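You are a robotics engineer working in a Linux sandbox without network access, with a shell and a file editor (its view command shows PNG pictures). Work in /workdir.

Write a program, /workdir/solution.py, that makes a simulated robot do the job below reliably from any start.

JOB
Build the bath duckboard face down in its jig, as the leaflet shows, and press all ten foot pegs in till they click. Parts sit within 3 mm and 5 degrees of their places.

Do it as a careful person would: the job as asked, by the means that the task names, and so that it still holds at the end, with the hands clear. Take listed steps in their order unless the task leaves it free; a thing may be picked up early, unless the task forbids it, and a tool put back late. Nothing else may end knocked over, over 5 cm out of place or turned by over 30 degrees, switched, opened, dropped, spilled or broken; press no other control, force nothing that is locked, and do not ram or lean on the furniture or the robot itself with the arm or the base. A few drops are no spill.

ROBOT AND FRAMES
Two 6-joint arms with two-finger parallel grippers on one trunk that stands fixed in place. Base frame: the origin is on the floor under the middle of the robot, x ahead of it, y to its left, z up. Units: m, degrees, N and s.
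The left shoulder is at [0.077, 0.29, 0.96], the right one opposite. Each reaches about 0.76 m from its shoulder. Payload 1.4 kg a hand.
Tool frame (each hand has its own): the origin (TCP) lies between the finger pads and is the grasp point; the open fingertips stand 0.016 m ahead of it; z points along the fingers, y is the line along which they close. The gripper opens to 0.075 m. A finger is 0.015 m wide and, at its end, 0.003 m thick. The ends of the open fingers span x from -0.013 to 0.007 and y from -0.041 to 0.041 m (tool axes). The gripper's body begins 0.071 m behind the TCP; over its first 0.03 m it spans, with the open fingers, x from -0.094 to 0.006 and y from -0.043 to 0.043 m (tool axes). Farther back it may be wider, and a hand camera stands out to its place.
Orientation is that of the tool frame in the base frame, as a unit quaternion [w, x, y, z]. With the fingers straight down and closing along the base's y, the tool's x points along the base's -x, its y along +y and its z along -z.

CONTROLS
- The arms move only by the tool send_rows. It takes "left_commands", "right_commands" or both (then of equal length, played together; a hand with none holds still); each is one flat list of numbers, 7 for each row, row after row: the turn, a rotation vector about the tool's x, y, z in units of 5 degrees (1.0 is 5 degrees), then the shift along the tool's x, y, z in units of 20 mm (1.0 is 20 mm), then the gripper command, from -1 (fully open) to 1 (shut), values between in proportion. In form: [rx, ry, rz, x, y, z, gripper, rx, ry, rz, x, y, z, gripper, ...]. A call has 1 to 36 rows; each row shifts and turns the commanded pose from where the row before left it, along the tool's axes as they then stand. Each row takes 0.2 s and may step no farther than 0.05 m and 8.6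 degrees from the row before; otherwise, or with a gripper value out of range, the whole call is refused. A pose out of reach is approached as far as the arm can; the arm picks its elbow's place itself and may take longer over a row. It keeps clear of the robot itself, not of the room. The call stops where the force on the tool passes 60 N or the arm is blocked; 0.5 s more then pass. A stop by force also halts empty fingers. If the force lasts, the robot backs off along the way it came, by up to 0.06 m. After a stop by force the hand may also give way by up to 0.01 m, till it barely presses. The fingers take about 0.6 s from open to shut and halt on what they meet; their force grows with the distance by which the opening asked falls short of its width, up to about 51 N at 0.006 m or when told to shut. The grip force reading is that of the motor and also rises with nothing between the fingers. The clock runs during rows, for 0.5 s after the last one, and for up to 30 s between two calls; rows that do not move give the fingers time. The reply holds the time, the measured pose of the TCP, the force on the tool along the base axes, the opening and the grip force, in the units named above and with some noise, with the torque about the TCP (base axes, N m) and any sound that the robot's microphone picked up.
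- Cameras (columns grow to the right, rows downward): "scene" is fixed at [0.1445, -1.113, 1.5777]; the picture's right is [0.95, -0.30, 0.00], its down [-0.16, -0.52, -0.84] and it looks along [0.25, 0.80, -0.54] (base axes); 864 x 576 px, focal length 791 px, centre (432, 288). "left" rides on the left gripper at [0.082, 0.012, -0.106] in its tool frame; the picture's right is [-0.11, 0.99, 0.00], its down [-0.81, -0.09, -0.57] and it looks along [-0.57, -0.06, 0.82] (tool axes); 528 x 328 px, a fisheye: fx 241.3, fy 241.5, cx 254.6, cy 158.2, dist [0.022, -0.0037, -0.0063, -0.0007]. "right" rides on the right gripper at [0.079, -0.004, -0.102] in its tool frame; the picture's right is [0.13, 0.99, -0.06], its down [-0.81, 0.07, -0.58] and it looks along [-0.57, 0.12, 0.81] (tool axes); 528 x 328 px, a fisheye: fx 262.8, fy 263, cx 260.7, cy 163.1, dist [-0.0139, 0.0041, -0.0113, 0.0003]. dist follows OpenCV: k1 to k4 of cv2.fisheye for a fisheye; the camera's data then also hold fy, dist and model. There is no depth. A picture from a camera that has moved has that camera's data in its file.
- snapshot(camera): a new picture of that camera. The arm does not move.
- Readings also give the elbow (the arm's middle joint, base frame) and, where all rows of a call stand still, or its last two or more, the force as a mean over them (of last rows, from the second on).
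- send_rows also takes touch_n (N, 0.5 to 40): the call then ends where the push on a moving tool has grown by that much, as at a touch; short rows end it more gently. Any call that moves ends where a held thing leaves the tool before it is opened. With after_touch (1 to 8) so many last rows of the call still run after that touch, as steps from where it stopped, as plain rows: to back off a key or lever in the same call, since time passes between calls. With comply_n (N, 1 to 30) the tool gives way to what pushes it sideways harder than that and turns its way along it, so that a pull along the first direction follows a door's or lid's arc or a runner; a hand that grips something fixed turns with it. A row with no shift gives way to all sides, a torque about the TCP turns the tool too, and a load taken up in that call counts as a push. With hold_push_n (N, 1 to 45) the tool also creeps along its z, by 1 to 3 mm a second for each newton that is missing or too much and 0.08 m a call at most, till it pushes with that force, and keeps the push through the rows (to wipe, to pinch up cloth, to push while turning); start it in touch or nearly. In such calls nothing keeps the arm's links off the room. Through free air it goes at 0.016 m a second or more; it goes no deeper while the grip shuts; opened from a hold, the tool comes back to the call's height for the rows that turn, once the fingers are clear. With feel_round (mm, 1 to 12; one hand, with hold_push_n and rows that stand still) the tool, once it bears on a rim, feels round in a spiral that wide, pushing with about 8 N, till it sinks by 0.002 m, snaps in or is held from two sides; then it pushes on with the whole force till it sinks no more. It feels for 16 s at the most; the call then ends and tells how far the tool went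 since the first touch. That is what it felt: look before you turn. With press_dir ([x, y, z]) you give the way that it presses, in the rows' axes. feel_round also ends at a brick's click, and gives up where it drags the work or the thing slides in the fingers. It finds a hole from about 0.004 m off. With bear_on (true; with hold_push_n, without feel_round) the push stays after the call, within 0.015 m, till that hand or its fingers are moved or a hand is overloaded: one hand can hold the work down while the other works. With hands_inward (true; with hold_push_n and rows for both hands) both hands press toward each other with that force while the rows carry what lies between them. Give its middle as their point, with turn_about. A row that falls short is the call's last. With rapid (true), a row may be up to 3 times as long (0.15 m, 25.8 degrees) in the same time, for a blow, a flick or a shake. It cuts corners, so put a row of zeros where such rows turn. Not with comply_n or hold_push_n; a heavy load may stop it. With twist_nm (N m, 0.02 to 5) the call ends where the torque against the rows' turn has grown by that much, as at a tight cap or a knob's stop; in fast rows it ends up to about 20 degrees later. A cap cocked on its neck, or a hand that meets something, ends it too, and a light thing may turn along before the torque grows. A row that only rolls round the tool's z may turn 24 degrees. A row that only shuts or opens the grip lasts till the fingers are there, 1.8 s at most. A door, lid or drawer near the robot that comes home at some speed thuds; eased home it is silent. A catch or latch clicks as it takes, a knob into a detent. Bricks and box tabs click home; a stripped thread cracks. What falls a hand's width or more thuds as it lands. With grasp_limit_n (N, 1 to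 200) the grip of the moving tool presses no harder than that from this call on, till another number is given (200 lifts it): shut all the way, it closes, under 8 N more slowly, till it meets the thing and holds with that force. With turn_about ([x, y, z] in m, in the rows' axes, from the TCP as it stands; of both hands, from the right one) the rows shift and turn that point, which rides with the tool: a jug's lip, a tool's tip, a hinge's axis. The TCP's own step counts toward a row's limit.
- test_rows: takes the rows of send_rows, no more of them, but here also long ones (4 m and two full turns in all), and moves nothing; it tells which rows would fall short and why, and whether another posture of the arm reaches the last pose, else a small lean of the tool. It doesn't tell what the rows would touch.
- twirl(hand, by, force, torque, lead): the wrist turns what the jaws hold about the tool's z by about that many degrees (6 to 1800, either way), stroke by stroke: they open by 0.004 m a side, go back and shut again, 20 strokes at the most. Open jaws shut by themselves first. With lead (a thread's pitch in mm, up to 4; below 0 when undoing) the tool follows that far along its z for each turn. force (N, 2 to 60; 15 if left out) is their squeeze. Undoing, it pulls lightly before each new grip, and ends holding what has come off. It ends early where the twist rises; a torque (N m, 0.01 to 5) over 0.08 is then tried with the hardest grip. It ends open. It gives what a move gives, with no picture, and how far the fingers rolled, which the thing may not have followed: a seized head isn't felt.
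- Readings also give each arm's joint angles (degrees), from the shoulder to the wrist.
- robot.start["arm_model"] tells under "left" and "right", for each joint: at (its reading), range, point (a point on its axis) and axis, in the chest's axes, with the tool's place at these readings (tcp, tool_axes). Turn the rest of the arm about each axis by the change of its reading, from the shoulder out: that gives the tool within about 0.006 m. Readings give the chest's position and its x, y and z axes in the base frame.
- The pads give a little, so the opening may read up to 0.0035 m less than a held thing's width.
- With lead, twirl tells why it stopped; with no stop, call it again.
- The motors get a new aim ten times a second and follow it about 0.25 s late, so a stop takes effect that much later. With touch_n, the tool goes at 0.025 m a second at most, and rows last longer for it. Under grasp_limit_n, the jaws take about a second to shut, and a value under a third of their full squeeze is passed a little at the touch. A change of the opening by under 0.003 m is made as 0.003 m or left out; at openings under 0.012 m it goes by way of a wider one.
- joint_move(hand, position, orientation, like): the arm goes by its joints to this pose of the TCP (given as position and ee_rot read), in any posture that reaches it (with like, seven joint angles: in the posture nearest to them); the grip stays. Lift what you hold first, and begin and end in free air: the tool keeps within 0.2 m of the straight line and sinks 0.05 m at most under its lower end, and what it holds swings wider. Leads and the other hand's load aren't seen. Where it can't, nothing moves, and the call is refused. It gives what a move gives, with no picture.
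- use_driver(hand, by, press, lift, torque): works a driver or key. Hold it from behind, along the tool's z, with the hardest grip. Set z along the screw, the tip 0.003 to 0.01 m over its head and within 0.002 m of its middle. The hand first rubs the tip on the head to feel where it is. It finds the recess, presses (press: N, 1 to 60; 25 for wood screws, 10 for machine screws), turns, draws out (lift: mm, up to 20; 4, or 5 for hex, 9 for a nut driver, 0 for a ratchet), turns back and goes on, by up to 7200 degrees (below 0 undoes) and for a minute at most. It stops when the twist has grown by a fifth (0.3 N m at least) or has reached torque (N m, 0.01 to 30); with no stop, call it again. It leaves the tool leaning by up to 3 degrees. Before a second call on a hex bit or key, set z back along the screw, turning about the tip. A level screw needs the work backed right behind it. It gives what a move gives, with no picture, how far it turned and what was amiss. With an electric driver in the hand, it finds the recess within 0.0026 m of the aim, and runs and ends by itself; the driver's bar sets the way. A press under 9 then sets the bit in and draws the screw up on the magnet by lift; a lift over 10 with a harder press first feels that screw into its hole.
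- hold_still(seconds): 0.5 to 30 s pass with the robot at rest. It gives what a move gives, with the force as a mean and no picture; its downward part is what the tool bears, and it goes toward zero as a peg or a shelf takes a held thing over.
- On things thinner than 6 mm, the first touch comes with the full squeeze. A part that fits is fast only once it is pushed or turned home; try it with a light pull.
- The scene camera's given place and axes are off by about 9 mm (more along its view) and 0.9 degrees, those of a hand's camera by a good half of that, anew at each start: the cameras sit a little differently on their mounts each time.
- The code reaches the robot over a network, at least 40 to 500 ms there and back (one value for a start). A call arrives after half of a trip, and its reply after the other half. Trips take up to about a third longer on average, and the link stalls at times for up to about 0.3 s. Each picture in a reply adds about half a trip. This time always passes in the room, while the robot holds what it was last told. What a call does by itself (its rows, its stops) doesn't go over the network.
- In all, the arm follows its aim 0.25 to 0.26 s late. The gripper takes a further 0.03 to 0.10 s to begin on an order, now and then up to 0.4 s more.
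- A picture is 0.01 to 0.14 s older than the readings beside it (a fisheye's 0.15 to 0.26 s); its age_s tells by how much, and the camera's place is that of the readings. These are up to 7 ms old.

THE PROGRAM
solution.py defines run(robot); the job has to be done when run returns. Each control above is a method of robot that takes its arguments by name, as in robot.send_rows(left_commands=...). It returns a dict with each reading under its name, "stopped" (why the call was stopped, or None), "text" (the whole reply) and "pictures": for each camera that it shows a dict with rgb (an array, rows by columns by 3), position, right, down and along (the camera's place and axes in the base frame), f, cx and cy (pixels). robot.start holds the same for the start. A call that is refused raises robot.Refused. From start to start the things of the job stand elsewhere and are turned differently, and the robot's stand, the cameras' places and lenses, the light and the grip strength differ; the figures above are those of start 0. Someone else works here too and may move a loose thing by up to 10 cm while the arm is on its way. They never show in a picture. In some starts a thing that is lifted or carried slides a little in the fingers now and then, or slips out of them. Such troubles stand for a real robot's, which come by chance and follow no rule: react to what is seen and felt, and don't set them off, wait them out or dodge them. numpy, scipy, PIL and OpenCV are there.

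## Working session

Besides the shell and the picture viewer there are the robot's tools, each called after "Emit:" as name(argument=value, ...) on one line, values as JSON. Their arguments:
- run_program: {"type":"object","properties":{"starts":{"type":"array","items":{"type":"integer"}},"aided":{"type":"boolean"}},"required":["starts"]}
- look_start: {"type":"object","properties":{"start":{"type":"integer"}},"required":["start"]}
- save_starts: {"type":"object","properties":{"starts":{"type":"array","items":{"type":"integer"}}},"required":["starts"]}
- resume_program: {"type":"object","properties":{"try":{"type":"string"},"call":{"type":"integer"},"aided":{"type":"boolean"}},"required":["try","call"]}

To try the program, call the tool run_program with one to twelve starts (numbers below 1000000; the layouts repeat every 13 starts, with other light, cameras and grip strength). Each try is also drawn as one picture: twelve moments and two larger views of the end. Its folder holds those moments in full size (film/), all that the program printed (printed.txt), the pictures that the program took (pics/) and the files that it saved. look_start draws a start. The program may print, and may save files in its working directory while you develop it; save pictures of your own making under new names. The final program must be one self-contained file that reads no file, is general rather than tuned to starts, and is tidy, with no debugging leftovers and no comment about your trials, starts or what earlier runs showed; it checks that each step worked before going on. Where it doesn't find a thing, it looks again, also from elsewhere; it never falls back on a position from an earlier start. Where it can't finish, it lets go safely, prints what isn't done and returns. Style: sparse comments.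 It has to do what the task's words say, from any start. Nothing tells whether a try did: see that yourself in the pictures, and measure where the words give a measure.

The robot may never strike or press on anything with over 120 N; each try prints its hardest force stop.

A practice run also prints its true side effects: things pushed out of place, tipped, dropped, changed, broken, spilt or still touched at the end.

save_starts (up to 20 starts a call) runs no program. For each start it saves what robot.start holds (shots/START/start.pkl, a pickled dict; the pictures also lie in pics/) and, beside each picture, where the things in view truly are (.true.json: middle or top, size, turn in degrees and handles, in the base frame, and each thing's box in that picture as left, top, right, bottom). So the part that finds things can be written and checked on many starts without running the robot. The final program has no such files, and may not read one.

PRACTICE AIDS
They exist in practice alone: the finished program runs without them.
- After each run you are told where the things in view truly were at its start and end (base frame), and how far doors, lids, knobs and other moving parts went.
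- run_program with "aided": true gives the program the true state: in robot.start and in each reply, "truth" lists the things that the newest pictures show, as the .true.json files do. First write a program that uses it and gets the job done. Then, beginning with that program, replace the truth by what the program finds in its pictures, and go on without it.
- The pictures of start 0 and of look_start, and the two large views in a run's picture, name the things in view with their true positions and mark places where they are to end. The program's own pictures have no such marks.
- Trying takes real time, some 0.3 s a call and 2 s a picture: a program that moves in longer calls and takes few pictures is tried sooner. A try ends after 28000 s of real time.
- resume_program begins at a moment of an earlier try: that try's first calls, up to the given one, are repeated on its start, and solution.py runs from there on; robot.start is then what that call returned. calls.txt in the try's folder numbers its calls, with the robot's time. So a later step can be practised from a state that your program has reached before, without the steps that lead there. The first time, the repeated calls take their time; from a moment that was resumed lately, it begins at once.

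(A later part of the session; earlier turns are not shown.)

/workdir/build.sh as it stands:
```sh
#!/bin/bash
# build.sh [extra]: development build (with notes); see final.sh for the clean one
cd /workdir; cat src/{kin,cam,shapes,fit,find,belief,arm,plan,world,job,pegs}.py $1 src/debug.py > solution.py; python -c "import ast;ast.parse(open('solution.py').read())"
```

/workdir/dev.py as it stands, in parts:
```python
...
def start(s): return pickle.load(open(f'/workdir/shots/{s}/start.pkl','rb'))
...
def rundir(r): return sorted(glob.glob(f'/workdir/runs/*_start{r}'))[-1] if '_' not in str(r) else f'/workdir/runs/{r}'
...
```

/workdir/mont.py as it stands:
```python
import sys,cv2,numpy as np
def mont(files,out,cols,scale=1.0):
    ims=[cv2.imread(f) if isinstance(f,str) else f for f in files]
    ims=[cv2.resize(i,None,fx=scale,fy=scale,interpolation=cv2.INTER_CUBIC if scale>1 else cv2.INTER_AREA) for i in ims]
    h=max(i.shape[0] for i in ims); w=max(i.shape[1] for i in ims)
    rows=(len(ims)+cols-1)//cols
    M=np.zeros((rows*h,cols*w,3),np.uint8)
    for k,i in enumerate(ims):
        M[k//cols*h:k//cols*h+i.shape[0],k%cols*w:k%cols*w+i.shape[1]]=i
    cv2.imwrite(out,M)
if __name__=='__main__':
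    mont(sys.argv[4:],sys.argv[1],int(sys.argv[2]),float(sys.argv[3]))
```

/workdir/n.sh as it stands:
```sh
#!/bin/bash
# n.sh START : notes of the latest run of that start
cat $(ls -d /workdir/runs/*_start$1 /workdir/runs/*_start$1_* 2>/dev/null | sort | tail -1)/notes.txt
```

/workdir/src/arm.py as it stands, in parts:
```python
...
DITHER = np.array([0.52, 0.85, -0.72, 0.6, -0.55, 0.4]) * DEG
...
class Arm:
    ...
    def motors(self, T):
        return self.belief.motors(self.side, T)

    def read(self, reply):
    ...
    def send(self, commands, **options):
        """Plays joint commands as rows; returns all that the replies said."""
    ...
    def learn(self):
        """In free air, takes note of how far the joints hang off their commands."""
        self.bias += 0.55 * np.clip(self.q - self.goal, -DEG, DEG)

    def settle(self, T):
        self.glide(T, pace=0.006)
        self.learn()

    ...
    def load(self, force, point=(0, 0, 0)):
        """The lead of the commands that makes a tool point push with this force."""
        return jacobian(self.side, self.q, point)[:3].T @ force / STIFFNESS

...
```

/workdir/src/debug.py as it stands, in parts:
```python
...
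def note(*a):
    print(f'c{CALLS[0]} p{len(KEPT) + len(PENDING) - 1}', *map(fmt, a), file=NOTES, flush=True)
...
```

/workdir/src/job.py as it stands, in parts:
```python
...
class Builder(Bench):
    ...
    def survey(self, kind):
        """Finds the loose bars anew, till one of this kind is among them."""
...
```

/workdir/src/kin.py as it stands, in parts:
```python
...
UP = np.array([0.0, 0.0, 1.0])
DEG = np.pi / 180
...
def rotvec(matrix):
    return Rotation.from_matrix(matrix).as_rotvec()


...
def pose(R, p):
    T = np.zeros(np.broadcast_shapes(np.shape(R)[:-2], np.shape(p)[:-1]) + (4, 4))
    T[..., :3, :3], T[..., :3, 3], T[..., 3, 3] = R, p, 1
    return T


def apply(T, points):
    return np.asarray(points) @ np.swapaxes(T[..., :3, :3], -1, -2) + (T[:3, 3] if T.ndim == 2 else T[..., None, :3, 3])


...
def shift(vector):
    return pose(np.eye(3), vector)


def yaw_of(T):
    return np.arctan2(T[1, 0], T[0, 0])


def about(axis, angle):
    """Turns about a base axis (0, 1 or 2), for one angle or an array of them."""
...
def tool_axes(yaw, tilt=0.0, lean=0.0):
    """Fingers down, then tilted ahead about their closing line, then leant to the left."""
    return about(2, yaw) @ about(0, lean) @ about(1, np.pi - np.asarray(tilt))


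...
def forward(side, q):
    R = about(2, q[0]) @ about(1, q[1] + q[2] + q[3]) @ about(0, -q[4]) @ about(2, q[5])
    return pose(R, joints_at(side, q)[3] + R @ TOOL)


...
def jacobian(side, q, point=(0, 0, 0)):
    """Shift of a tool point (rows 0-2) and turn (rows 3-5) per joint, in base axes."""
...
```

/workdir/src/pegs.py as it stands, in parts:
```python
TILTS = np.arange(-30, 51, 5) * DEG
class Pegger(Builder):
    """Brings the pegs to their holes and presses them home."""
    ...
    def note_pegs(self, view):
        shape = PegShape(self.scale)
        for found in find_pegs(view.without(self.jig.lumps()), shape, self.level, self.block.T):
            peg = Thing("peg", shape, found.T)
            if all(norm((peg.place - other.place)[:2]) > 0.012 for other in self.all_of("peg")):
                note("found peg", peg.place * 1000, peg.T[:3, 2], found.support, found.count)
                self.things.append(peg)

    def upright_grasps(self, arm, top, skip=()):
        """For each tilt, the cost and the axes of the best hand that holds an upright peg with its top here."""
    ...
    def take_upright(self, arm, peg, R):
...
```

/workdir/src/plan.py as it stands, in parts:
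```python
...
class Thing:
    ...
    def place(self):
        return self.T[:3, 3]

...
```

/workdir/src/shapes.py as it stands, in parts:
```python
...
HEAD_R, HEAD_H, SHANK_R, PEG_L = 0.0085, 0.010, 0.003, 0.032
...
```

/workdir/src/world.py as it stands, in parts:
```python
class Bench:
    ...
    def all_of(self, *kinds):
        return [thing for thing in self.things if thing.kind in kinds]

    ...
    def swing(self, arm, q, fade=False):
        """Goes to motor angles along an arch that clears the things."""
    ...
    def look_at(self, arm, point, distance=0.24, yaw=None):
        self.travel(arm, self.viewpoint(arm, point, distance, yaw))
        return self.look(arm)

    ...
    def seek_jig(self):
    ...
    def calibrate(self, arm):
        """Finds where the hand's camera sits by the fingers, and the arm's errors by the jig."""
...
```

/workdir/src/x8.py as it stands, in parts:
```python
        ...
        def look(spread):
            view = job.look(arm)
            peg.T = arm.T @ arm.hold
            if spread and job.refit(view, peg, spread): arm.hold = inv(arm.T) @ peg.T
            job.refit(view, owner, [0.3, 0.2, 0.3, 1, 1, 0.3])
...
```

```bash
cd /workdir; cat > t14.py <<'E'
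from dev import *
np.set_printoptions(precision=2)
im=np.full((800,1800,3),255,np.uint8)
for r,s in enumerate((6,0)):
    log=pickle.load(open(rundir(s)+'/log.pkl','rb'))
    st=[e for e in log if e[0]=='stair']; c=np.array([e[1]-log[0][1] for e in st])/DEG; q=np.array([e[2]-log[0][1] for e in st])/DEG
    for j in range(6):
        P=np.c_[j*300+110+c[:,j]*85,r*400+250-q[:,j]*85].astype(np.int32)
        cv2.polylines(im,[P],False,(200,0,0)); [cv2.circle(im,tuple(map(int,p)),2,(0,0,255),-1) for p in P]
        cv2.line(im,(j*300+25,r*400+335),(j*300+280,r*400+80),(180,180,180))
    for tag in dict.fromkeys(e[0] for e in log if e[0].startswith('ramp')):
        d=np.array([e[1]-e[2] for e in log if e[0]==tag])/DEG; print(s,tag,d.mean(0),d.std(0))
    print((log[-1][2]-log[-2][2])/DEG, log[-1][3], open(rundir(s)+'/notes.txt').read())
cv2.imwrite('v/a.png',im)
E
python t14.py
```

```text
6 ramp0_2_1 [ 0.34  1.01 -0.21 -0.59  0.51  0.43] [0.08 0.11 0.08 0.16 0.07 0.12]
6 ramp0_2_-1 [-0.33 -1.2   0.2   0.3  -0.61 -0.34] [0.04 0.23 0.32 0.04 0.02 0.06]
6 ramp0_4_1 [ 0.24  0.88 -0.33 -0.45  0.6   0.36] [0.05 0.14 0.17 0.14 0.11 0.15]
6 ramp0_4_-1 [-0.24 -1.22 -0.04  0.31 -0.54 -0.23] [0.06 0.17 0.06 0.04 0.19 0.04]
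6 ramp0_8_1 [ 0.26  0.59 -0.03 -0.47  0.65  0.37] [0.04 0.13 0.19 0.12 0.13 0.08]
6 ramp0_8_-1 [-0.27 -1.02 -0.09  0.3  -0.58 -0.26] [0.01 0.25 0.37 0.29 0.03 0.15]
6 ramp1_2_1 [ 0.27  1.21 -0.91  0.05  0.58  0.32] [0.06 0.2  0.44 0.35 0.1  0.03]
6 ramp1_2_-1 [-0.44 -1.39 -0.   -0.02 -0.27 -0.4 ] [0.12 0.18 0.27 0.09 0.21 0.06]
6 ramp1_4_1 [ 0.3   0.78  0.07 -0.5   0.53  0.45] [0.04 0.28 0.58 0.18 0.15 0.07]
6 ramp1_4_-1 [-0.25 -1.31  0.07  0.37 -0.63 -0.39] [0.   0.06 0.05 0.21 0.02 0.13]
6 ramp1_8_1 [ 0.28  0.75 -0.15 -0.43  0.5   0.52] [0.06 0.07 0.18 0.13 0.11 0.06]
6 ramp1_8_-1 [-0.17 -1.08 -0.34  0.28 -0.64 -0.24] [0.01 0.37 0.49 0.14 0.06 0.15]
[-0.   -0.01 -0.    0.    0.    0.  ] 111.6 c82 p-1 real 66.73 cpu 0.25

0 ramp0_2_1 [ 0.42  1.04 -0.56 -0.38  0.52  0.34] [0.06 0.13 0.31 0.23 0.17 0.1 ]
0 ramp0_2_-1 [-0.36 -1.11  0.15  0.5  -0.61 -0.19] [0.   0.07 0.08 0.04 0.07 0.08]
0 ramp0_4_1 [ 0.25  1.09 -0.64 -0.32  0.61  0.34] [0.06 0.18 0.35 0.25 0.15 0.19]
0 ramp0_4_-1 [-0.18 -0.67 -0.2   0.6  -0.58 -0.18] [0.04 0.13 0.19 0.05 0.03 0.07]
0 ramp0_8_1 [ 0.25  0.71 -0.14 -0.35  0.5   0.35] [0.04 0.12 0.17 0.16 0.05 0.13]
0 ramp0_8_-1 [-0.19 -0.67 -0.31  0.68 -0.68 -0.31] [0.08 0.21 0.35 0.22 0.07 0.01]
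0 ramp1_2_1 [ 0.32  1.12 -0.02 -0.63  0.47  0.33] [0.06 0.05 0.36 0.36 0.05 0.09]
0 ramp1_2_-1 [-0.27 -1.3   0.31  0.12 -0.5  -0.3 ] [0.04 0.11 0.3  0.01 0.1  0.03]
0 ramp1_4_1 [ 0.25  0.85 -0.31 -0.51  0.4   0.39] [0.08 0.06 0.56 0.24 0.15 0.09]
0 ramp1_4_-1 [-0.22 -0.75 -0.85  0.61 -0.58 -0.28] [0.03 0.14 0.36 0.24 0.04 0.06]
0 ramp1_8_1 [ 0.3   1.07 -0.38 -0.41  0.49  0.3 ] [0.04 0.04 0.48 0.27 0.08 0.11]
0 ramp1_8_-1 [-0.17 -0.81 -0.24  0.4  -0.67 -0.38] [0.03 0.09 0.21 0.11 0.02 0.12]
[0. 0. 0. 0. 0. 0.] 122.0 c82 p-1 real 70.53 cpu 0.25
```

View /workdir/v/a.png

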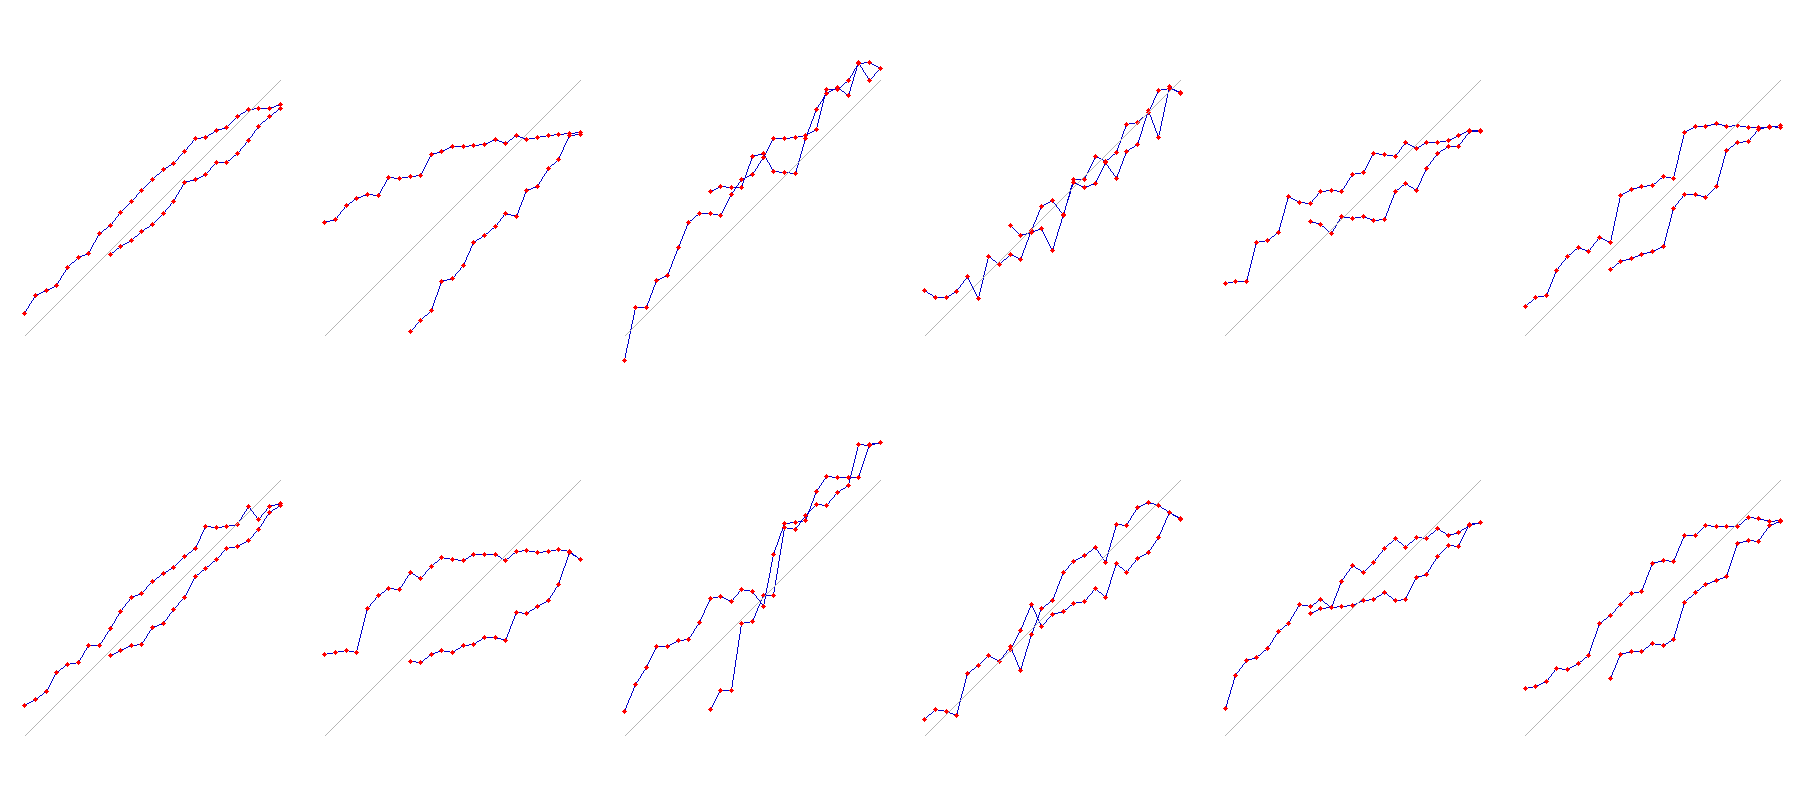

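```bash
cd /workdir && cat > t14.py <<'E'
from dev import *
np.set_printoptions(precision=1)
im=np.full((800,1800,3),255,np.uint8)
for r,s in enumerate((6,0)):
    log=pickle.load(open(rundir(s)+'/log.pkl','rb'))
    def err(e):
        A,B=forward('right',e[1]),forward('right',e[2]); ax=about(2,e[1][0])
        return np.r_[(apply(B,[0,0,.035])-apply(A,[0,0,.035]))@ax*1000, rotvec(B[:3,:3]@A[:3,:3].T)@ax/DEG*10]
    E=np.array([err(e) for e in log if e[0]=='stair'])
    for j in range(6):
        P=np.c_[j*300+20+np.arange(len(E))*6,r*400+200-E[:,j]*12].astype(np.int32)
        cv2.polylines(im,[P],False,(200,0,0)); [cv2.circle(im,tuple(map(int,p)),2,(0,0,255),-1) for p in P]
        for k in (-5,0,5): cv2.line(im,(j*300+20,r*400+200+k*12),(j*300+280,r*400+200+k*12),(180,180,180))
    for tag in dict.fromkeys(e[0] for e in log if e[0].startswith('ramp') and e[0].endswith('_1')):
        d=np.array([err(e) for e in log if e[0]==tag])[:,:3]; print(s,tag,d.mean(0),d.std(0,ddof=1))
cv2.imwrite('v/a.png',cv2.resize(im,None,fx=.7,fy=.7,interpolation=cv2.INTER_AREA))
E
python t14.py
```

```text
6 ramp0_2_1 [-1.7 -4.7  7. ] [1.1 0.5 0.8]
6 ramp0_4_1 [-1.9 -4.2  5.5] [0.6 0.1 0.7]
6 ramp0_8_1 [-1.1 -4.6  4.6] [1.2 0.6 0.3]
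6 ramp1_2_1 [-1.2 -5.1  6.6] [0.5 0.4 0.5]
6 ramp1_4_1 [-0.3 -5.4  7.4] [1.4 0.6 1. ]
6 ramp1_8_1 [-1.  -5.   5.8] [0.5 0.5 0.4]
0 ramp0_2_1 [-2.4 -5.3  5.8] [0.3 0.2 0.5]
0 ramp0_4_1 [-2.4 -4.3  5.8] [1.4 0.5 0.4]
0 ramp0_8_1 [-0.9 -3.9  4.9] [0.2 0.4 0.5]
0 ramp1_2_1 [-0.6 -5.2 10. ] [2.5 0.9 2.8]
0 ramp1_4_1 [-1.9 -4.3  5.7] [1.9 0.6 3.7]
0 ramp1_8_1 [-1.3 -5.   7.7] [1.5 0.8 2.9]
```

View /workdir/v/a.png

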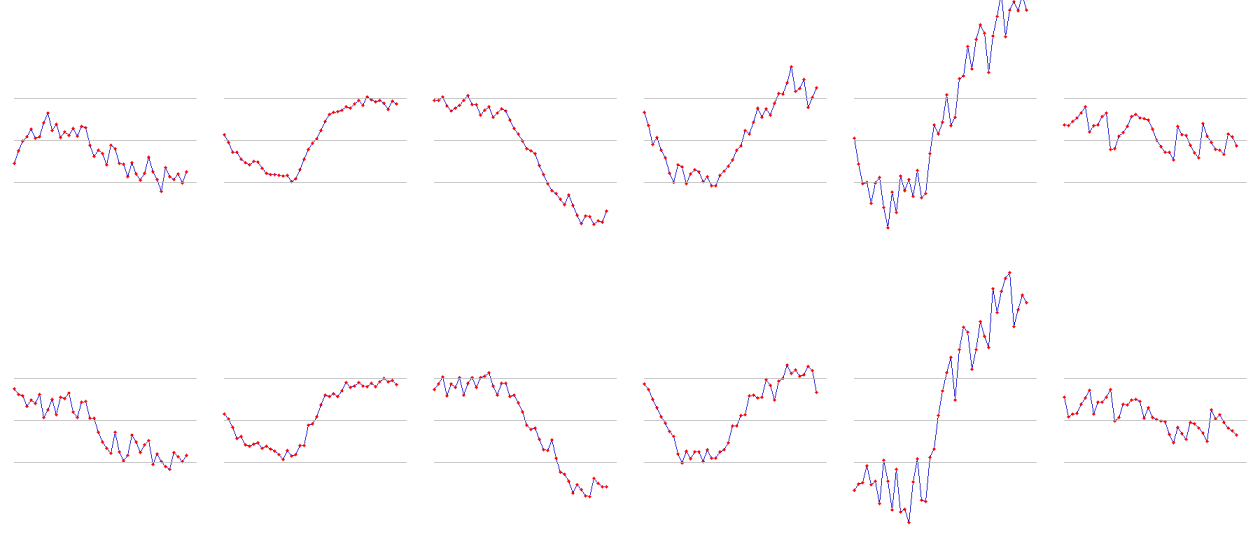

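```bash
cd /workdir && cat > src/x10.py <<'E'
def run(robot):
    job = Pegger(robot); arm = job.arms[1]
    job.seek_jig(); job.calibrate(arm); job.survey('slat')
    job.note_pegs(job.look_at(arm, apply(job.block.T, [-0.03, 0, 0]), 0.26))
    peg = min([p for p in job.all_of("peg") if p.T[2, 2] > .9], key=lambda p: norm(p.place - job.block.place))
    c1, R1 = job.upright_grasps(arm, peg.place, [peg])
    want = 30 * DEG if job.scale > .96 else 0
    best = (c1 + ((TILTS - want) / .1) ** 2).argmin(); note('tilt', TILTS[best] / DEG, c1[best])
    R = R1[best]; job.take_upright(arm, peg, R)
    length = PEG_L * job.scale
    hole = np.r_[peg.place[:2], peg.place[2] - 0.011 * job.scale]
    ax = about(2, yaw_of(R) + np.pi)
    def over(height, off=(0, 0)):
        return pose(R, hole + ax @ [*off, 0] * .001 + height * UP - R @ apply(arm.hold, -length * UP))
    def miss():
        return (apply(arm.T @ arm.hold, -length * UP) - hole) @ ax * 1000
    def sink(a, b, off, shake, n=6):
        path = arm.motors(np.array([over(h, off) for h in np.r_[np.linspace(a, b, n), b, b]]))
        sizes = np.r_[np.ones(len(path) - 1), 0]
        arm.goal = path[-1]
        arm.send(path - arm.bias + np.outer(sizes * (-1) ** np.arange(len(sizes))[::-1], DITHER * shake))
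    arm.settle(over(.01)); job.look(arm); note('t', arm.reply['clock'], time.time() % 10000)
    for shake, b in (([0, 1.6, 1.6, 1.6, 0, 0], -.008), ([0] * 6, -.015)):
        for off in [(0, 0), (1.5, 0), (-1.5, 0), (0, 1.5), (0, -1.5), (0, 2.5), (0, -2.5)]:
            arm.settle(over(.006, off)); a = miss()
            sink(.006, b, off, np.array(shake))
            note('trial', shake[1], off, a, miss())
    note('t', arm.reply['clock'], time.time() % 10000)
    for off in [(0, 0), (2, 2), (-3, 0), (0, -3.5)]:
        arm.settle(over(.004, off)); note('hover', miss(), arm.reply['clock'])
        r = robot.send_rows(right_commands=[0, 0, 0, 0, 0, 0, 1] * 2, hold_push_n=12, feel_round=5, press_dir=(-R[2]).tolist())
        arm.read(r); note('felt', miss(), r['clock'], r['right_force'], r['stopped'], str([k for k in r if 'right' not in k and 'left' not in k])); job.look(arm)
        r = robot.send_rows(right_commands=[0, 0, 0, *(R[2] * .4), 1] * 6); arm.read(r); note('up 48', miss())
        T = forward('right', arm.motors(over(.03)))
        r = robot.joint_move(hand='right', position=T[:3, 3].tolist(), orientation=np.roll(Rotation.from_matrix(T[:3, :3]).as_quat(), 1).tolist())
        arm.read(r); arm.aim = T; arm.goal = arm.motors(over(.03)); note('jm', miss(), r['clock'])
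    note('t', arm.reply['clock'], time.time() % 10000)
    note(str(robot.test_rows(right_commands=[0, 0, 0, 0, 0, 100, 1])))
E
./build.sh src/x10.py
```

```text
(no output)
```

Emit:
run_program(starts=[6,3])

```text
start 6: the program ran to its end; ended at 275 s after 77 calls; force stops 0; side effects: db foot4 is still touched; picture: runs/017_start6/film.png
truly, at the start (base frame, m): duckboard jig middle [0.512, 0.114, 0.753], turned -84.0 degrees; cypress slat middle [0.495, 0.279, 0.745], turned -180.0 degrees; cypress slat middle [0.517, 0.338, 0.745], turned 178.0 degrees; cypress slat middle [0.489, 0.402, 0.745], turned -180.0 degrees; cypress slat middle [0.498, 0.449, 0.745], turned 180.0 degrees; cypress slat middle [0.491, 0.502, 0.745], turned -178.0 degrees; notched batten middle [0.518, -0.056, 0.747], turned 92.0 degrees; notched batten middle [0.529, -0.097, 0.747], turned -85.0 degrees; foot peg middle [0.431, -0.163, 0.757], turned 97.0 degrees; foot peg middle [0.433, -0.207, 0.757], turned -81.0 degrees; foot peg middle [0.435, -0.251, 0.757], turned -88.0 degrees; foot peg middle [0.474, -0.162, 0.757], turned -51.0 degrees; foot peg middle [0.476, -0.205, 0.757], turned 176.0 degrees; foot peg middle [0.478, -0.249, 0.757], turned -88.0 degrees; foot peg middle [0.652, -0.142, 0.746], turned 171.0 degrees; foot peg middle [0.548, -0.33, 0.739], turned -29.0 degrees
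truly, at the end (base frame, m): duckboard jig middle [0.512, 0.114, 0.753], turned -84.0 degrees; cypress slat middle [0.495, 0.279, 0.745], turned -180.0 degrees; cypress slat middle [0.518, 0.338, 0.745], turned 178.0 degrees; cypress slat middle [0.489, 0.402, 0.745], turned -180.0 degrees; cypress slat middle [0.498, 0.45, 0.745], turned 180.0 degrees; cypress slat middle [0.491, 0.502, 0.745], turned -178.0 degrees; notched batten middle [0.518, -0.056, 0.747], turned 92.0 degrees; notched batten middle [0.529, -0.097, 0.747], turned -85.0 degrees; foot peg middle [0.431, -0.163, 0.757], turned 97.0 degrees; foot peg middle [0.433, -0.207, 0.757], turned -81.0 degrees; foot peg middle [0.435, -0.251, 0.757], turned -88.0 degrees; foot peg middle [0.474, -0.162, 0.757], turned -51.0 degrees; foot peg middle [0.476, -0.207, 0.8], turned 176.0 degrees; foot peg middle [0.478, -0.249, 0.757], turned -88.0 degrees; foot peg middle [0.652, -0.142, 0.746], turned 171.0 degrees; foot peg middle [0.548, -0.33, 0.739], turned -29.0 degrees
^^^^
  File "solution.py", line 1323, in run
    note(str(robot.test_rows(right_commands=[0, 0, 0, 0, 0, 100, 1])))
             ~~~~~~~~~~~~~~~^^^^^^^^^^^^^^^^^^^^^^^^^^^^^^^^^^^^^^^^
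  File "solution.py", line 1348, in call
    reply = getattr(s.r, name)(**kw)
           ~~~~~~~~~~~~^^
Refused: 100 is not a number from -75 to 75

start 3: the program ran to its end; ended at 251 s after 76 calls; force stops 0; side effects: db foot4 is still touched; picture: runs/017_start3/film.png
truly, at the start (base frame, m): duckboard jig middle [0.531, 0.046, 0.76], turned -89.0 degrees; cypress slat middle [0.541, 0.241, 0.752], turned 178.0 degrees; cypress slat middle [0.541, 0.295, 0.752], turned 175.0 degrees; cypress slat middle [0.554, 0.354, 0.752], turned 175.0 degrees; cypress slat middle [0.543, 0.417, 0.752], turned -7.0 degrees; cypress slat middle [0.551, 0.47, 0.752], turned 172.0 degrees; notched batten middle [0.514, -0.129, 0.754], turned 93.0 degrees; notched batten middle [0.483, -0.18, 0.754], turned -89.0 degrees; foot peg middle [0.398, -0.23, 0.764], turned 77.0 degrees; foot peg middle [0.394, -0.277, 0.764], turned -137.0 degrees; foot peg middle [0.391, -0.323, 0.764], turned -61.0 degrees; foot peg middle [0.444, -0.234, 0.764], turned -13.0 degrees; foot peg middle [0.44, -0.28, 0.764], turned -65.0 degrees; foot peg middle [0.436, -0.327, 0.764], turned -20.0 degrees; foot peg middle [0.585, -0.232, 0.753], turned 87.0 degrees; foot peg middle [0.505, -0.367, 0.753], turned -154.0 degrees
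truly, at the end (base frame, m): duckboard jig middle [0.532, 0.046, 0.76], turned -89.0 degrees; cypress slat middle [0.541, 0.241, 0.752], turned 178.0 degrees; cypress slat middle [0.541, 0.295, 0.752], turned 175.0 degrees; cypress slat middle [0.554, 0.354, 0.752], turned 175.0 degrees; cypress slat middle [0.543, 0.417, 0.752], turned -7.0 degrees; cypress slat middle [0.551, 0.47, 0.752], turned 172.0 degrees; notched batten middle [0.514, -0.129, 0.754], turned 93.0 degrees; notched batten middle [0.483, -0.18, 0.754], turned -89.0 degrees; foot peg middle [0.399, -0.23, 0.764], turned 77.0 degrees; foot peg middle [0.395, -0.277, 0.764], turned -137.0 degrees; foot peg middle [0.391, -0.323, 0.764], turned -61.0 degrees; foot peg middle [0.444, -0.234, 0.764], turned -13.0 degrees; foot peg middle [0.437, -0.282, 0.813], turned -69.0 degrees; foot peg middle [0.437, -0.327, 0.764], turned -20.0 degrees; foot peg middle [0.586, -0.232, 0.753], turned -3.0 degrees; foot peg middle [0.506, -0.367, 0.753], turned -63.0 degrees
^^^^
  File "solution.py", line 1323, in run
    note(str(robot.test_rows(right_commands=[0, 0, 0, 0, 0, 100, 1])))
             ~~~~~~~~~~~~~~~^^^^^^^^^^^^^^^^^^^^^^^^^^^^^^^^^^^^^^^^
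  File "solution.py", line 1348, in call
    reply = getattr(s.r, name)(**kw)
           ~~~~~~~~~~~~^^
Refused: 100 is not a number from -75 to 75
```

```bash
cd /workdir; for s in 6 3; do ./n.sh $s | grep -v "  jig\|found \|refit" | cut -c1-330 | grep -v "^ "; done
```

```text
c15 p1 mount right [-0.05 0.15 -0.04 4.9 3.0 -1.5] [0.91 0.89 0.86 0.88]
c18 p6 block 1.00 58 [494.9 -205.4 771.0] 2.58
c20 p7 tilt 0.00 0.00
c24 p9 at grasp [0.02 0.05 0.11 -0.76 -0.97 0.39]
c25 p9 closed 13.70
c28 p10 t 94.70 9981.11
c30 p10 trial 1.60 [0.00 0.00] [-1.3 0.05 4.7] [2.9 -0.41 -0.34]
c32 p10 trial 1.60 [1.5 0.00] [0.86 0.91 4.8] [5.6 -1.4 -0.13]
c34 p10 trial 1.60 [-1.5 0.00] [-0.78 -0.63 7.5] [1.6 -1.2 -0.46]
c36 p10 trial 1.60 [0.00 1.5] [0.01 1.3 5.2] [-0.53 1.6 -5.8]
c38 p10 trial 1.60 [0.00 -1.5] [-1.9 -2.4 5.2] [4.1 -2.6 -0.21]
c40 p10 trial 1.60 [0.00 2.5] [1.2 3.4 6.3] [4.0 2.1 -0.50]
c42 p10 trial 1.60 [0.00 -2.5] [0.67 -2.8 6.7] [2.6 -3.9 -0.16]
c44 p10 trial 0 [0.00 0.00] [-0.28 0.13 4.6] [6.6 -1.2 -0.64]
c46 p10 trial 0 [1.5 0.00] [1.6 -0.93 5.4] [6.7 -0.30 -0.41]
c48 p10 trial 0 [-1.5 0.00] [-2.4 -0.72 7.2] [4.7 -0.64 -0.53]
c50 p10 trial 0 [0.00 1.5] [-0.65 2.2 6.5] [6.8 0.92 -0.79]
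c52 p10 trial 0 [0.00 -1.5] [-0.60 -1.7 4.5] [5.8 -2.0 -0.65]
c54 p10 trial 0 [0.00 2.5] [1.2 3.2 7.0] [6.4 2.1 -0.75]
c56 p10 trial 0 [0.00 -2.5] [0.42 -2.9 5.7] [6.0 -3.1 -0.56]
c56 p10 t 173.20 93.51
c57 p10 hover [-0.36 -0.54 3.5] 176.80
c58 p10 SAID the right tool went since the first touch: [0.0011, 0.0011, 0.0]
c58 p10 felt [7.4 0.10 -2.0] 195.50 [-7.0 -1.4 10.6] None ['stopped', 'text', 'clock', 'chest position', 'chest axes', 'pictures']
c60 p11 up 48 [6.8 -0.41 9.4]
c61 p11 jm [1.5 -1.4 24.1] 198.30
c62 p11 hover [2.1 1.7 5.6] 202.00
c63 p11 SAID the right tool went since the first touch: [0.0011, 0.0011, 0.0]
c63 p11 felt [9.0 2.6 -2.0] 220.80 [-7.8 -1.4 10.5] None ['stopped', 'text', 'clock', 'chest position', 'chest axes', 'pictures']
c65 p12 up 48 [10.0 2.7 9.6]
c66 p12 jm [-0.54 -1.4 24.0] 223.60
c67 p12 hover [-3.0 -0.39 4.7] 227.30
c68 p12 SAID the right tool went since the first touch: [0.0012, 0.0012, 0.0001]
c68 p12 felt [3.1 0.05 -1.8] 246.30 [-7.4 -1.4 10.5] None ['stopped', 'text', 'clock', 'chest position', 'chest axes', 'pictures']
c70 p13 up 48 [3.0 -0.28 8.5]
c71 p13 jm [1.1 -1.1 22.6] 249.00
c72 p13 hover [1.8 -3.0 4.4] 252.80
c73 p13 SAID the right tool went since the first touch: [0.0011, 0.0011, 0.0]
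c73 p13 felt [6.6 -2.9 -1.7] 271.80 [-7.9 -2.5 10.1] None ['stopped', 'text', 'clock', 'chest position', 'chest axes', 'pictures']
c75 p14 up 48 [7.2 -3.4 9.3]
c76 p14 jm [-0.99 -2.2 23.5] 274.50
c76 p14 t 274.50 316.80
c77 p14 Traceback (most recent call last):
Refused: 100 is not a number from -75 to 75

c77 p14 real 405.43 cpu 5.59
c14 p1 mount right [0.21 0.00 0.06 2.2 6.2 -0.40] [0.85 0.88 0.85 0.82]
c17 p6 block 0.97 56 [461.2 -273.3 769.5] -4.34
c19 p7 tilt 30.00 0.00
c23 p9 at grasp [0.04 -0.06 -0.31 0.21 0.67 -0.25]
c24 p9 closed 14.80
c27 p10 t 79.90 9981.38
c29 p10 trial 1.60 [0.00 0.00] [0.06 -0.13 6.1] [0.12 -0.07 -4.5]
c31 p10 trial 1.60 [1.5 0.00] [1.3 -0.55 6.2] [0.75 -0.07 -5.1]
c33 p10 trial 1.60 [-1.5 0.00] [-1.4 -0.20 6.2] [0.15 -0.47 -5.5]
c35 p10 trial 1.60 [0.00 1.5] [-0.70 1.4 6.1] [2.1 1.5 -0.48]
c37 p10 trial 1.60 [0.00 -1.5] [0.51 -1.7 5.9] [0.56 -1.1 -5.4]
c39 p10 trial 1.60 [0.00 2.5] [1.1 2.6 7.0] [3.7 1.9 0.14]
c41 p10 trial 1.60 [0.00 -2.5] [-0.77 -3.0 6.0] [4.9 -3.3 0.10]
c43 p10 trial 0 [0.00 0.00] [1.5 -0.07 7.0] [4.4 -0.03 -0.04]
c45 p10 trial 0 [1.5 0.00] [1.2 0.42 5.2] [5.8 -1.1 0.01]
c47 p10 trial 0 [-1.5 0.00] [-1.8 -0.13 6.5] [1.2 -0.81 -8.8]
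c49 p10 trial 0 [0.00 1.5] [-0.29 1.7 6.2] [4.7 0.18 -0.07]
c51 p10 trial 0 [0.00 -1.5] [-0.34 -2.4 6.2] [6.0 -2.3 -0.12]
c53 p10 trial 0 [0.00 2.5] [1.2 2.8 5.9] [6.4 1.9 -0.31]
c55 p10 trial 0 [0.00 -2.5] [-0.46 -2.4 6.3] [5.3 -3.7 -0.20]
c55 p10 t 161.20 104.55
c56 p10 hover [0.68 -1.2 3.7] 164.80
c57 p10 SAID the right tool went since the first touch: [0.0015, 0.0015, -0.0005]
c57 p10 felt [8.8 -0.90 -0.74] 182.90 [-10.0 -1.8 14.8] None ['stopped', 'text', 'clock', 'chest position', 'chest axes', 'pictures']
c59 p11 up 48 [-10.9 3.8 15.2]
c60 p11 jm [-2.2 0.03 26.6] 186.00
c61 p11 hover [-0.13 3.4 3.2] 189.90
c62 p11 SAID the right tool went since the first touch: [0.0002, 0.0002, -0.0009]
c62 p11 felt [9.0 3.4 -0.67] 207.90 [-1.3 -2.2 12.6] None ['stopped', 'text', 'clock', 'chest position', 'chest axes', 'pictures']
c64 p12 up 48 [-25.8 8.3 12.2]
c65 p12 jm [1.2 0.45 33.5] 211.10
c66 p12 hover [-4.4 0.28 3.1] 214.90
c67 p12 SAID the right tool went since the first touch: [0.0019, -0.0009, -0.0214]
c67 p12 SAID stopped in row 2 (right hand): it sank and bears again, or is held from two sides; the commanded pose is now the measured one
c67 p12 felt [2.5 -1.0 -20.8] 222.40 [0.30 -0.10 0.30] stopped in row 2 (right hand): it sank and bears again, or is held from two sides; the commanded pose is now the measured one ['stopped', 'text', 'clock', 'chest position', 'chest axes', 'pictures']
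c69 p13 up 48 [-2.1 -1.1 17.9]
c70 p13 jm [-3.4 0.33 22.9] 225.40
c71 p13 hover [-1.1 -2.7 3.6] 229.30
c72 p13 SAID the right tool went since the first touch: [0.0013, 0.0016, -0.0002]
c72 p13 felt [5.8 -3.5 -0.94] 247.40 [-9.9 0.10 12.4] None ['stopped', 'text', 'clock', 'chest position', 'chest axes', 'pictures']
c74 p14 up 48 [7.9 -2.9 23.5]
c75 p14 jm [0.61 -1.8 27.5] 250.40
c75 p14 t 250.40 309.92
c76 p14 Traceback (most recent call last):
Refused: 100 is not a number from -75 to 75

c76 p14 real 389.92 cpu 5.56
```

```bash
cd /workdir
cat > t14.py <<'E'
from dev import *
np.set_printoptions(precision=2)
out=[]
for r,s in enumerate((6,0)):
    log=pickle.load(open(f'runs/016_start{s}/log.pkl','rb'))
    st=[e for e in log if e[0]=='stair']; c=np.array([e[1]-log[0][1] for e in st])/DEG; q=np.array([e[2]-log[0][1] for e in st])/DEG
    out.append(np.c_[c[:,0],q[:,1:4],(c-q)[:,1:4]])
    print(log[0][1]/DEG, jacobian('right',log[0][1])[:3,1:4].T@about(2,log[0][1][0]))
for a,b in zip(*out): print(a,b[1:])
E
python t14.py
```

```text
[26.76 52.74 53.18 74.08 -0.    3.85] [[-0.09 -0.   -0.42]
 [-0.25 -0.   -0.21]
 [-0.24 -0.    0.04]]
[26.76 52.74 53.18 74.08 -0.    3.85] [[-0.09 -0.   -0.42]
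 [-0.25 -0.   -0.21]
 [-0.24 -0.    0.04]]
[ 0.   -0.95  0.68  0.29  0.95 -0.68 -0.29] [-0.14 -0.7   0.    0.14  0.7  -0.  ]
[ 0.12 -0.83  0.75  0.17  0.95 -0.62 -0.05] [-0.14 -0.48  0.23  0.27  0.6  -0.11]
[ 0.25 -0.71  0.73  0.21  0.96 -0.48  0.04] [-0.06 -0.47  0.54  0.31  0.72 -0.29]
[ 0.37 -0.37  0.73  0.26  0.74 -0.36  0.12] [-0.    0.31  0.28  0.38  0.07  0.1 ]
[ 0.5  -0.34  1.1  -0.01  0.84 -0.6   0.51] [-0.03  0.34  0.42  0.53  0.16  0.08]
[ 0.62 -0.18  1.13  0.42  0.81 -0.51  0.21] [ 0.06  0.64  0.46  0.57 -0.02  0.17]
[ 0.75  0.09  0.92  0.8   0.66 -0.17 -0.05] [0.07 0.65 0.55 0.68 0.1  0.2 ]
[ 0.87  0.17  0.91  0.74  0.7  -0.03  0.14] [ 0.15  1.44  0.57  0.73 -0.56  0.31]
[1.   0.27 0.9  0.79 0.73 0.1  0.21] [ 0.14  1.41  0.72  0.86 -0.41  0.28]
[ 1.12  0.43  1.31  1.03  0.7  -0.18  0.09] [ 0.11  1.58  0.62  1.01 -0.45  0.51]
[ 1.25  0.39  1.65  0.84  0.86 -0.4   0.41] [ 0.44  1.71  1.02  0.81 -0.46  0.23]
[ 1.38  0.7   1.84  1.16  0.68 -0.47  0.21] [ 0.43  1.71  0.91  0.95 -0.33  0.47]
[ 1.5   0.75  1.91  1.24  0.75 -0.41  0.26] [ 0.52  1.85  1.07  0.98 -0.35  0.43]
[ 1.63  0.95  1.82  1.64  0.67 -0.2  -0.01] [ 0.58  1.94  1.14  1.04 -0.31  0.48]
[ 1.75  1.07  2.2   1.32  0.68 -0.45  0.43] [ 0.78  2.42  1.32  0.97 -0.67  0.43]
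[ 1.88  1.35  2.    1.92  0.52 -0.12 -0.05] [ 1.14  2.4   1.62  0.73 -0.53  0.25]
[ 2.    1.36  2.13  1.84  0.64 -0.13  0.16] [ 1.07  2.45  1.55  0.93 -0.45  0.45]
[ 2.    1.39  2.14  1.85  0.61 -0.14  0.15] [ 1.07  2.44  1.54  0.93 -0.44  0.46]
[ 1.88  1.37  2.21  1.9   0.51 -0.34 -0.02] [ 1.16  2.41  1.61  0.71 -0.54  0.26]
[ 1.75  1.36  2.2   1.88  0.39 -0.45 -0.13] [ 1.18  2.03  1.7   0.57 -0.28  0.05]
[ 1.63  1.35  1.99  1.62  0.28 -0.37  0.01] [ 1.16  2.03  1.74  0.46 -0.4  -0.12]
[ 1.5   1.33  1.89  1.5   0.17 -0.39  0.  ] [ 1.15  2.03  1.67  0.35 -0.53 -0.17]
[ 1.38  1.3   1.89  1.47  0.08 -0.52 -0.1 ] [ 1.17  2.05  1.47  0.2  -0.67 -0.09]
[ 1.25  1.34  1.42  1.15 -0.09 -0.17  0.1 ] [ 1.16  1.86  1.48  0.09 -0.61 -0.23]
[ 1.12  1.25  1.34  1.05 -0.12 -0.22  0.08] [ 1.06  1.52  1.02  0.07 -0.4   0.1 ]
[ 1.    1.3   1.32  1.1  -0.3  -0.32 -0.1 ] [ 1.13  1.5   1.2  -0.13 -0.5  -0.2 ]
[ 0.87  1.24  1.31  0.82 -0.37 -0.44  0.05] [ 1.12  1.49  1.11 -0.24 -0.61 -0.24]
[ 0.75  1.23  1.31  0.82 -0.48 -0.56 -0.07] [ 1.13  1.12  1.04 -0.38 -0.37 -0.29]
[ 0.62  1.22  1.08  0.41 -0.6  -0.46  0.22] [ 1.06  0.51  0.91 -0.43  0.12 -0.28]
[ 0.5   1.22  0.89  0.58 -0.72 -0.39 -0.08] [ 1.07  0.69  0.58 -0.57 -0.19 -0.08]
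[ 0.37  1.15  0.83  0.51 -0.78 -0.45 -0.14] [ 1.09  0.71  0.49 -0.72 -0.34 -0.11]
[ 0.25  1.13  0.65  0.23 -0.88 -0.4   0.02] [ 0.98  0.57  0.18 -0.73 -0.32  0.07]
[ 0.12  0.87  0.41 -0.11 -0.75 -0.29  0.24] [ 0.84  0.63 -0.24 -0.72 -0.51  0.36]
[ 0.    0.86  0.43 -0.06 -0.86 -0.43  0.06] [ 0.91  0.61  0.04 -0.91 -0.61 -0.04]
[-0.12  0.84  0.43 -0.17 -0.96 -0.55  0.04] [ 0.72  0.32 -0.14 -0.84 -0.45  0.01]
[-0.25  0.85  0.33 -0.08 -1.1  -0.58 -0.17] [ 0.72  0.12 -0.06 -0.97 -0.37 -0.19]
[-0.37  0.64  0.03 -0.57 -1.02 -0.4   0.19] [ 0.64  0.11 -0.19 -1.02 -0.48 -0.19]
[-0.5   0.66 -0.3  -0.32 -1.16 -0.2  -0.18] [ 0.49  0.04 -0.28 -0.99 -0.54 -0.22]
[-0.62  0.61 -0.35 -0.48 -1.23 -0.27 -0.14] [-0.03  0.04 -0.77 -0.59 -0.66  0.14]
[-0.75  0.53 -0.68 -0.56 -1.28 -0.07 -0.19] [-0.   -0.21 -0.73 -0.75 -0.54 -0.02]
[-0.87  0.36 -0.67 -0.56 -1.24 -0.2  -0.31] [-0.03 -0.4  -0.7  -0.84 -0.47 -0.18]
[-1.    0.32 -1.3  -0.47 -1.32  0.3  -0.53] [-0.06 -0.72 -0.82 -0.94 -0.28 -0.18]
```

```bash
cd /workdir && cat > src/x9.py <<'E'
def run(robot):
    job = Pegger(robot); log = []
    rng = np.random.default_rng(int(robot.start['pictures']['scene']['rgb'].sum()))
    arm = job.arms[1]
    for pi, (p, tilt, yaw) in enumerate((([0.42, -0.35, 0.84], 0, 0), ([0.62, -0.35, 0.84], 30, 0), ([0.72, -0.3, 0.86], 55, 0), ([0.5, -0.3, 0.86], 50, 50))):
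        T = pose(tool_axes(yaw * DEG, tilt * DEG), p)
        job.swing(arm, arm.motors(T), fade=True); arm.learn()
        for rep in range(14):
            arm.settle(T); q0 = arm.q.copy(); depth = rng.uniform(.004, .010)
            path = arm.motors(np.array([shift(-h * UP) @ T for h in np.linspace(0, depth, 5)]))
            band = np.array([0, rng.uniform(.4, 1.4), rng.uniform(0, .9), rng.uniform(0, .7), 0, 0])
            lead = band * DEG * np.tanh((path[-1] - path[0]) / (.1 * DEG))
            arm.send(path - arm.bias + lead)
            log.append((pi, path[0], path[-1], band, q0, arm.q.copy(), arm.bias.copy()))
    pickle.dump(log, open('log.pkl', 'wb'))
E
./build.sh src/x9.py
```

```text
(no output)
```

Emit:
run_program(starts=[6,3,0])

```text
start 6: the program ran to its end; ended at 275 s after 116 calls; force stops 0; side effects: none; picture: runs/018_start6/film.png
truly, at the start (base frame, m): duckboard jig middle [0.512, 0.114, 0.753], turned -84.0 degrees; cypress slat middle [0.495, 0.279, 0.745], turned -180.0 degrees; cypress slat middle [0.517, 0.338, 0.745], turned 178.0 degrees; cypress slat middle [0.489, 0.402, 0.745], turned -180.0 degrees; cypress slat middle [0.498, 0.449, 0.745], turned 180.0 degrees; cypress slat middle [0.491, 0.502, 0.745], turned -178.0 degrees; notched batten middle [0.518, -0.056, 0.747], turned 92.0 degrees; notched batten middle [0.529, -0.097, 0.747], turned -85.0 degrees; foot peg middle [0.431, -0.163, 0.757], turned 97.0 degrees; foot peg middle [0.433, -0.207, 0.757], turned -81.0 degrees; foot peg middle [0.435, -0.251, 0.757], turned -88.0 degrees; foot peg middle [0.474, -0.162, 0.757], turned -51.0 degrees; foot peg middle [0.476, -0.205, 0.757], turned 176.0 degrees; foot peg middle [0.478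, -0.249, 0.757], turned -88.0 degrees; foot peg middle [0.652, -0.142, 0.746], turned 171.0 degrees; foot peg middle [0.548, -0.33, 0.739], turned -29.0 degrees
truly, at the end (base frame, m): duckboard jig middle [0.512, 0.114, 0.753], turned -84.0 degrees; cypress slat middle [0.495, 0.279, 0.745], turned -180.0 degrees; cypress slat middle [0.517, 0.338, 0.745], turned 178.0 degrees; cypress slat middle [0.489, 0.402, 0.745], turned -180.0 degrees; cypress slat middle [0.498, 0.449, 0.745], turned 180.0 degrees; cypress slat middle [0.491, 0.502, 0.745], turned -178.0 degrees; notched batten middle [0.518, -0.056, 0.747], turned 92.0 degrees; notched batten middle [0.529, -0.097, 0.747], turned -85.0 degrees; foot peg middle [0.431, -0.163, 0.757], turned 97.0 degrees; foot peg middle [0.433, -0.207, 0.757], turned -81.0 degrees; foot peg middle [0.435, -0.251, 0.757], turned -88.0 degrees; foot peg middle [0.474, -0.162, 0.757], turned -51.0 degrees; foot peg middle [0.476, -0.205, 0.757], turned 176.0 degrees; foot peg middle [0.478, -0.249, 0.757], turned -88.0 degrees; foot peg middle [0.652, -0.142, 0.746], turned 171.0 degrees; foot peg middle [0.548, -0.33, 0.739], turned -29.0 degrees

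start 3: the program ran to its end; ended at 287 s after 116 calls; force stops 0; side effects: none; picture: runs/018_start3/film.png
truly, at the start (base frame, m): duckboard jig middle [0.531, 0.046, 0.76], turned -89.0 degrees; cypress slat middle [0.541, 0.241, 0.752], turned 178.0 degrees; cypress slat middle [0.541, 0.295, 0.752], turned 175.0 degrees; cypress slat middle [0.554, 0.354, 0.752], turned 175.0 degrees; cypress slat middle [0.543, 0.417, 0.752], turned -7.0 degrees; cypress slat middle [0.551, 0.47, 0.752], turned 172.0 degrees; notched batten middle [0.514, -0.129, 0.754], turned 93.0 degrees; notched batten middle [0.483, -0.18, 0.754], turned -89.0 degrees; foot peg middle [0.398, -0.23, 0.764], turned 77.0 degrees; foot peg middle [0.394, -0.277, 0.764], turned -137.0 degrees; foot peg middle [0.391, -0.323, 0.764], turned -61.0 degrees; foot peg middle [0.444, -0.234, 0.764], turned -13.0 degrees; foot peg middle [0.44, -0.28, 0.764], turned -65.0 degrees; foot peg middle [0.436, -0.327, 0.764], turned -20.0 degrees; foot peg middle [0.585, -0.232, 0.753], turned 87.0 degrees; foot peg middle [0.505, -0.367, 0.753], turned -154.0 degrees
truly, at the end (base frame, m): duckboard jig middle [0.531, 0.046, 0.76], turned -89.0 degrees; cypress slat middle [0.541, 0.241, 0.752], turned 178.0 degrees; cypress slat middle [0.541, 0.295, 0.752], turned 175.0 degrees; cypress slat middle [0.554, 0.354, 0.752], turned 175.0 degrees; cypress slat middle [0.543, 0.417, 0.752], turned -7.0 degrees; cypress slat middle [0.551, 0.47, 0.752], turned 172.0 degrees; notched batten middle [0.514, -0.129, 0.754], turned 93.0 degrees; notched batten middle [0.483, -0.18, 0.754], turned -89.0 degrees; foot peg middle [0.398, -0.23, 0.764], turned 77.0 degrees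; foot peg middle [0.394, -0.277, 0.764], turned -137.0 degrees; foot peg middle [0.391, -0.323, 0.764], turned -61.0 degrees; foot peg middle [0.444, -0.234, 0.764], turned -13.0 degrees; foot peg middle [0.44, -0.28, 0.764], turned -65.0 degrees; foot peg middle [0.436, -0.327, 0.764], turned -20.0 degrees; foot peg middle [0.585, -0.232, 0.753], turned 87.0 degrees; foot peg middle [0.505, -0.367, 0.753], turned -154.0 degrees

start 0: the program ran to its end; ended at 291 s after 116 calls; force stops 0; side effects: none; picture: runs/018_start0/film.png
truly, at the start (base frame, m): duckboard jig middle [0.567, 0.061, 0.767], turned -85.0 degrees; cypress slat middle [0.37, 0.131, 0.751], turned -92.0 degrees; cypress slat middle [0.555, 0.273, 0.759], turned 180.0 degrees; cypress slat middle [0.533, 0.326, 0.759], turned 177.0 degrees; cypress slat middle [0.528, 0.405, 0.759], turned -180.0 degrees; cypress slat middle [0.534, 0.454, 0.759], turned -178.0 degrees; notched batten middle [0.54, -0.126, 0.761], turned 86.0 degrees; notched batten middle [0.46, -0.178, 0.761], turned -88.0 degrees; foot peg middle [0.464, -0.247, 0.772], turned -90.0 degrees; foot peg middle [0.466, -0.292, 0.772], turned 45.0 degrees; foot peg middle [0.467, -0.338, 0.772], turned -88.0 degrees; foot peg middle [0.509, -0.245, 0.772], turned 10.0 degrees; foot peg middle [0.51, -0.291, 0.772], turned -132.0 degrees; foot peg middle [0.512, -0.336, 0.772], turned 178.0 degrees; foot peg middle [0.664, -0.231, 0.76], turned 121.0 degrees; foot peg middle [0.629, -0.313, 0.76], turned -98.0 degrees
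truly, at the end (base frame, m): duckboard jig middle [0.567, 0.061, 0.767], turned -85.0 degrees; cypress slat middle [0.37, 0.131, 0.751], turned -92.0 degrees; cypress slat middle [0.555, 0.273, 0.759], turned 180.0 degrees; cypress slat middle [0.533, 0.326, 0.759], turned 177.0 degrees; cypress slat middle [0.528, 0.405, 0.759], turned -180.0 degrees; cypress slat middle [0.534, 0.454, 0.759], turned -178.0 degrees; notched batten middle [0.54, -0.126, 0.761], turned 86.0 degrees; notched batten middle [0.46, -0.178, 0.761], turned -88.0 degrees; foot peg middle [0.464, -0.247, 0.772], turned -90.0 degrees; foot peg middle [0.466, -0.292, 0.772], turned 45.0 degrees; foot peg middle [0.467, -0.338, 0.772], turned -88.0 degrees; foot peg middle [0.509, -0.245, 0.772], turned 10.0 degrees; foot peg middle [0.51, -0.291, 0.772], turned -132.0 degrees; foot peg middle [0.512, -0.336, 0.772], turned 178.0 degrees; foot peg middle [0.664, -0.231, 0.76], turned 121.0 degrees; foot peg middle [0.629, -0.313, 0.76], turned -98.0 degrees
```

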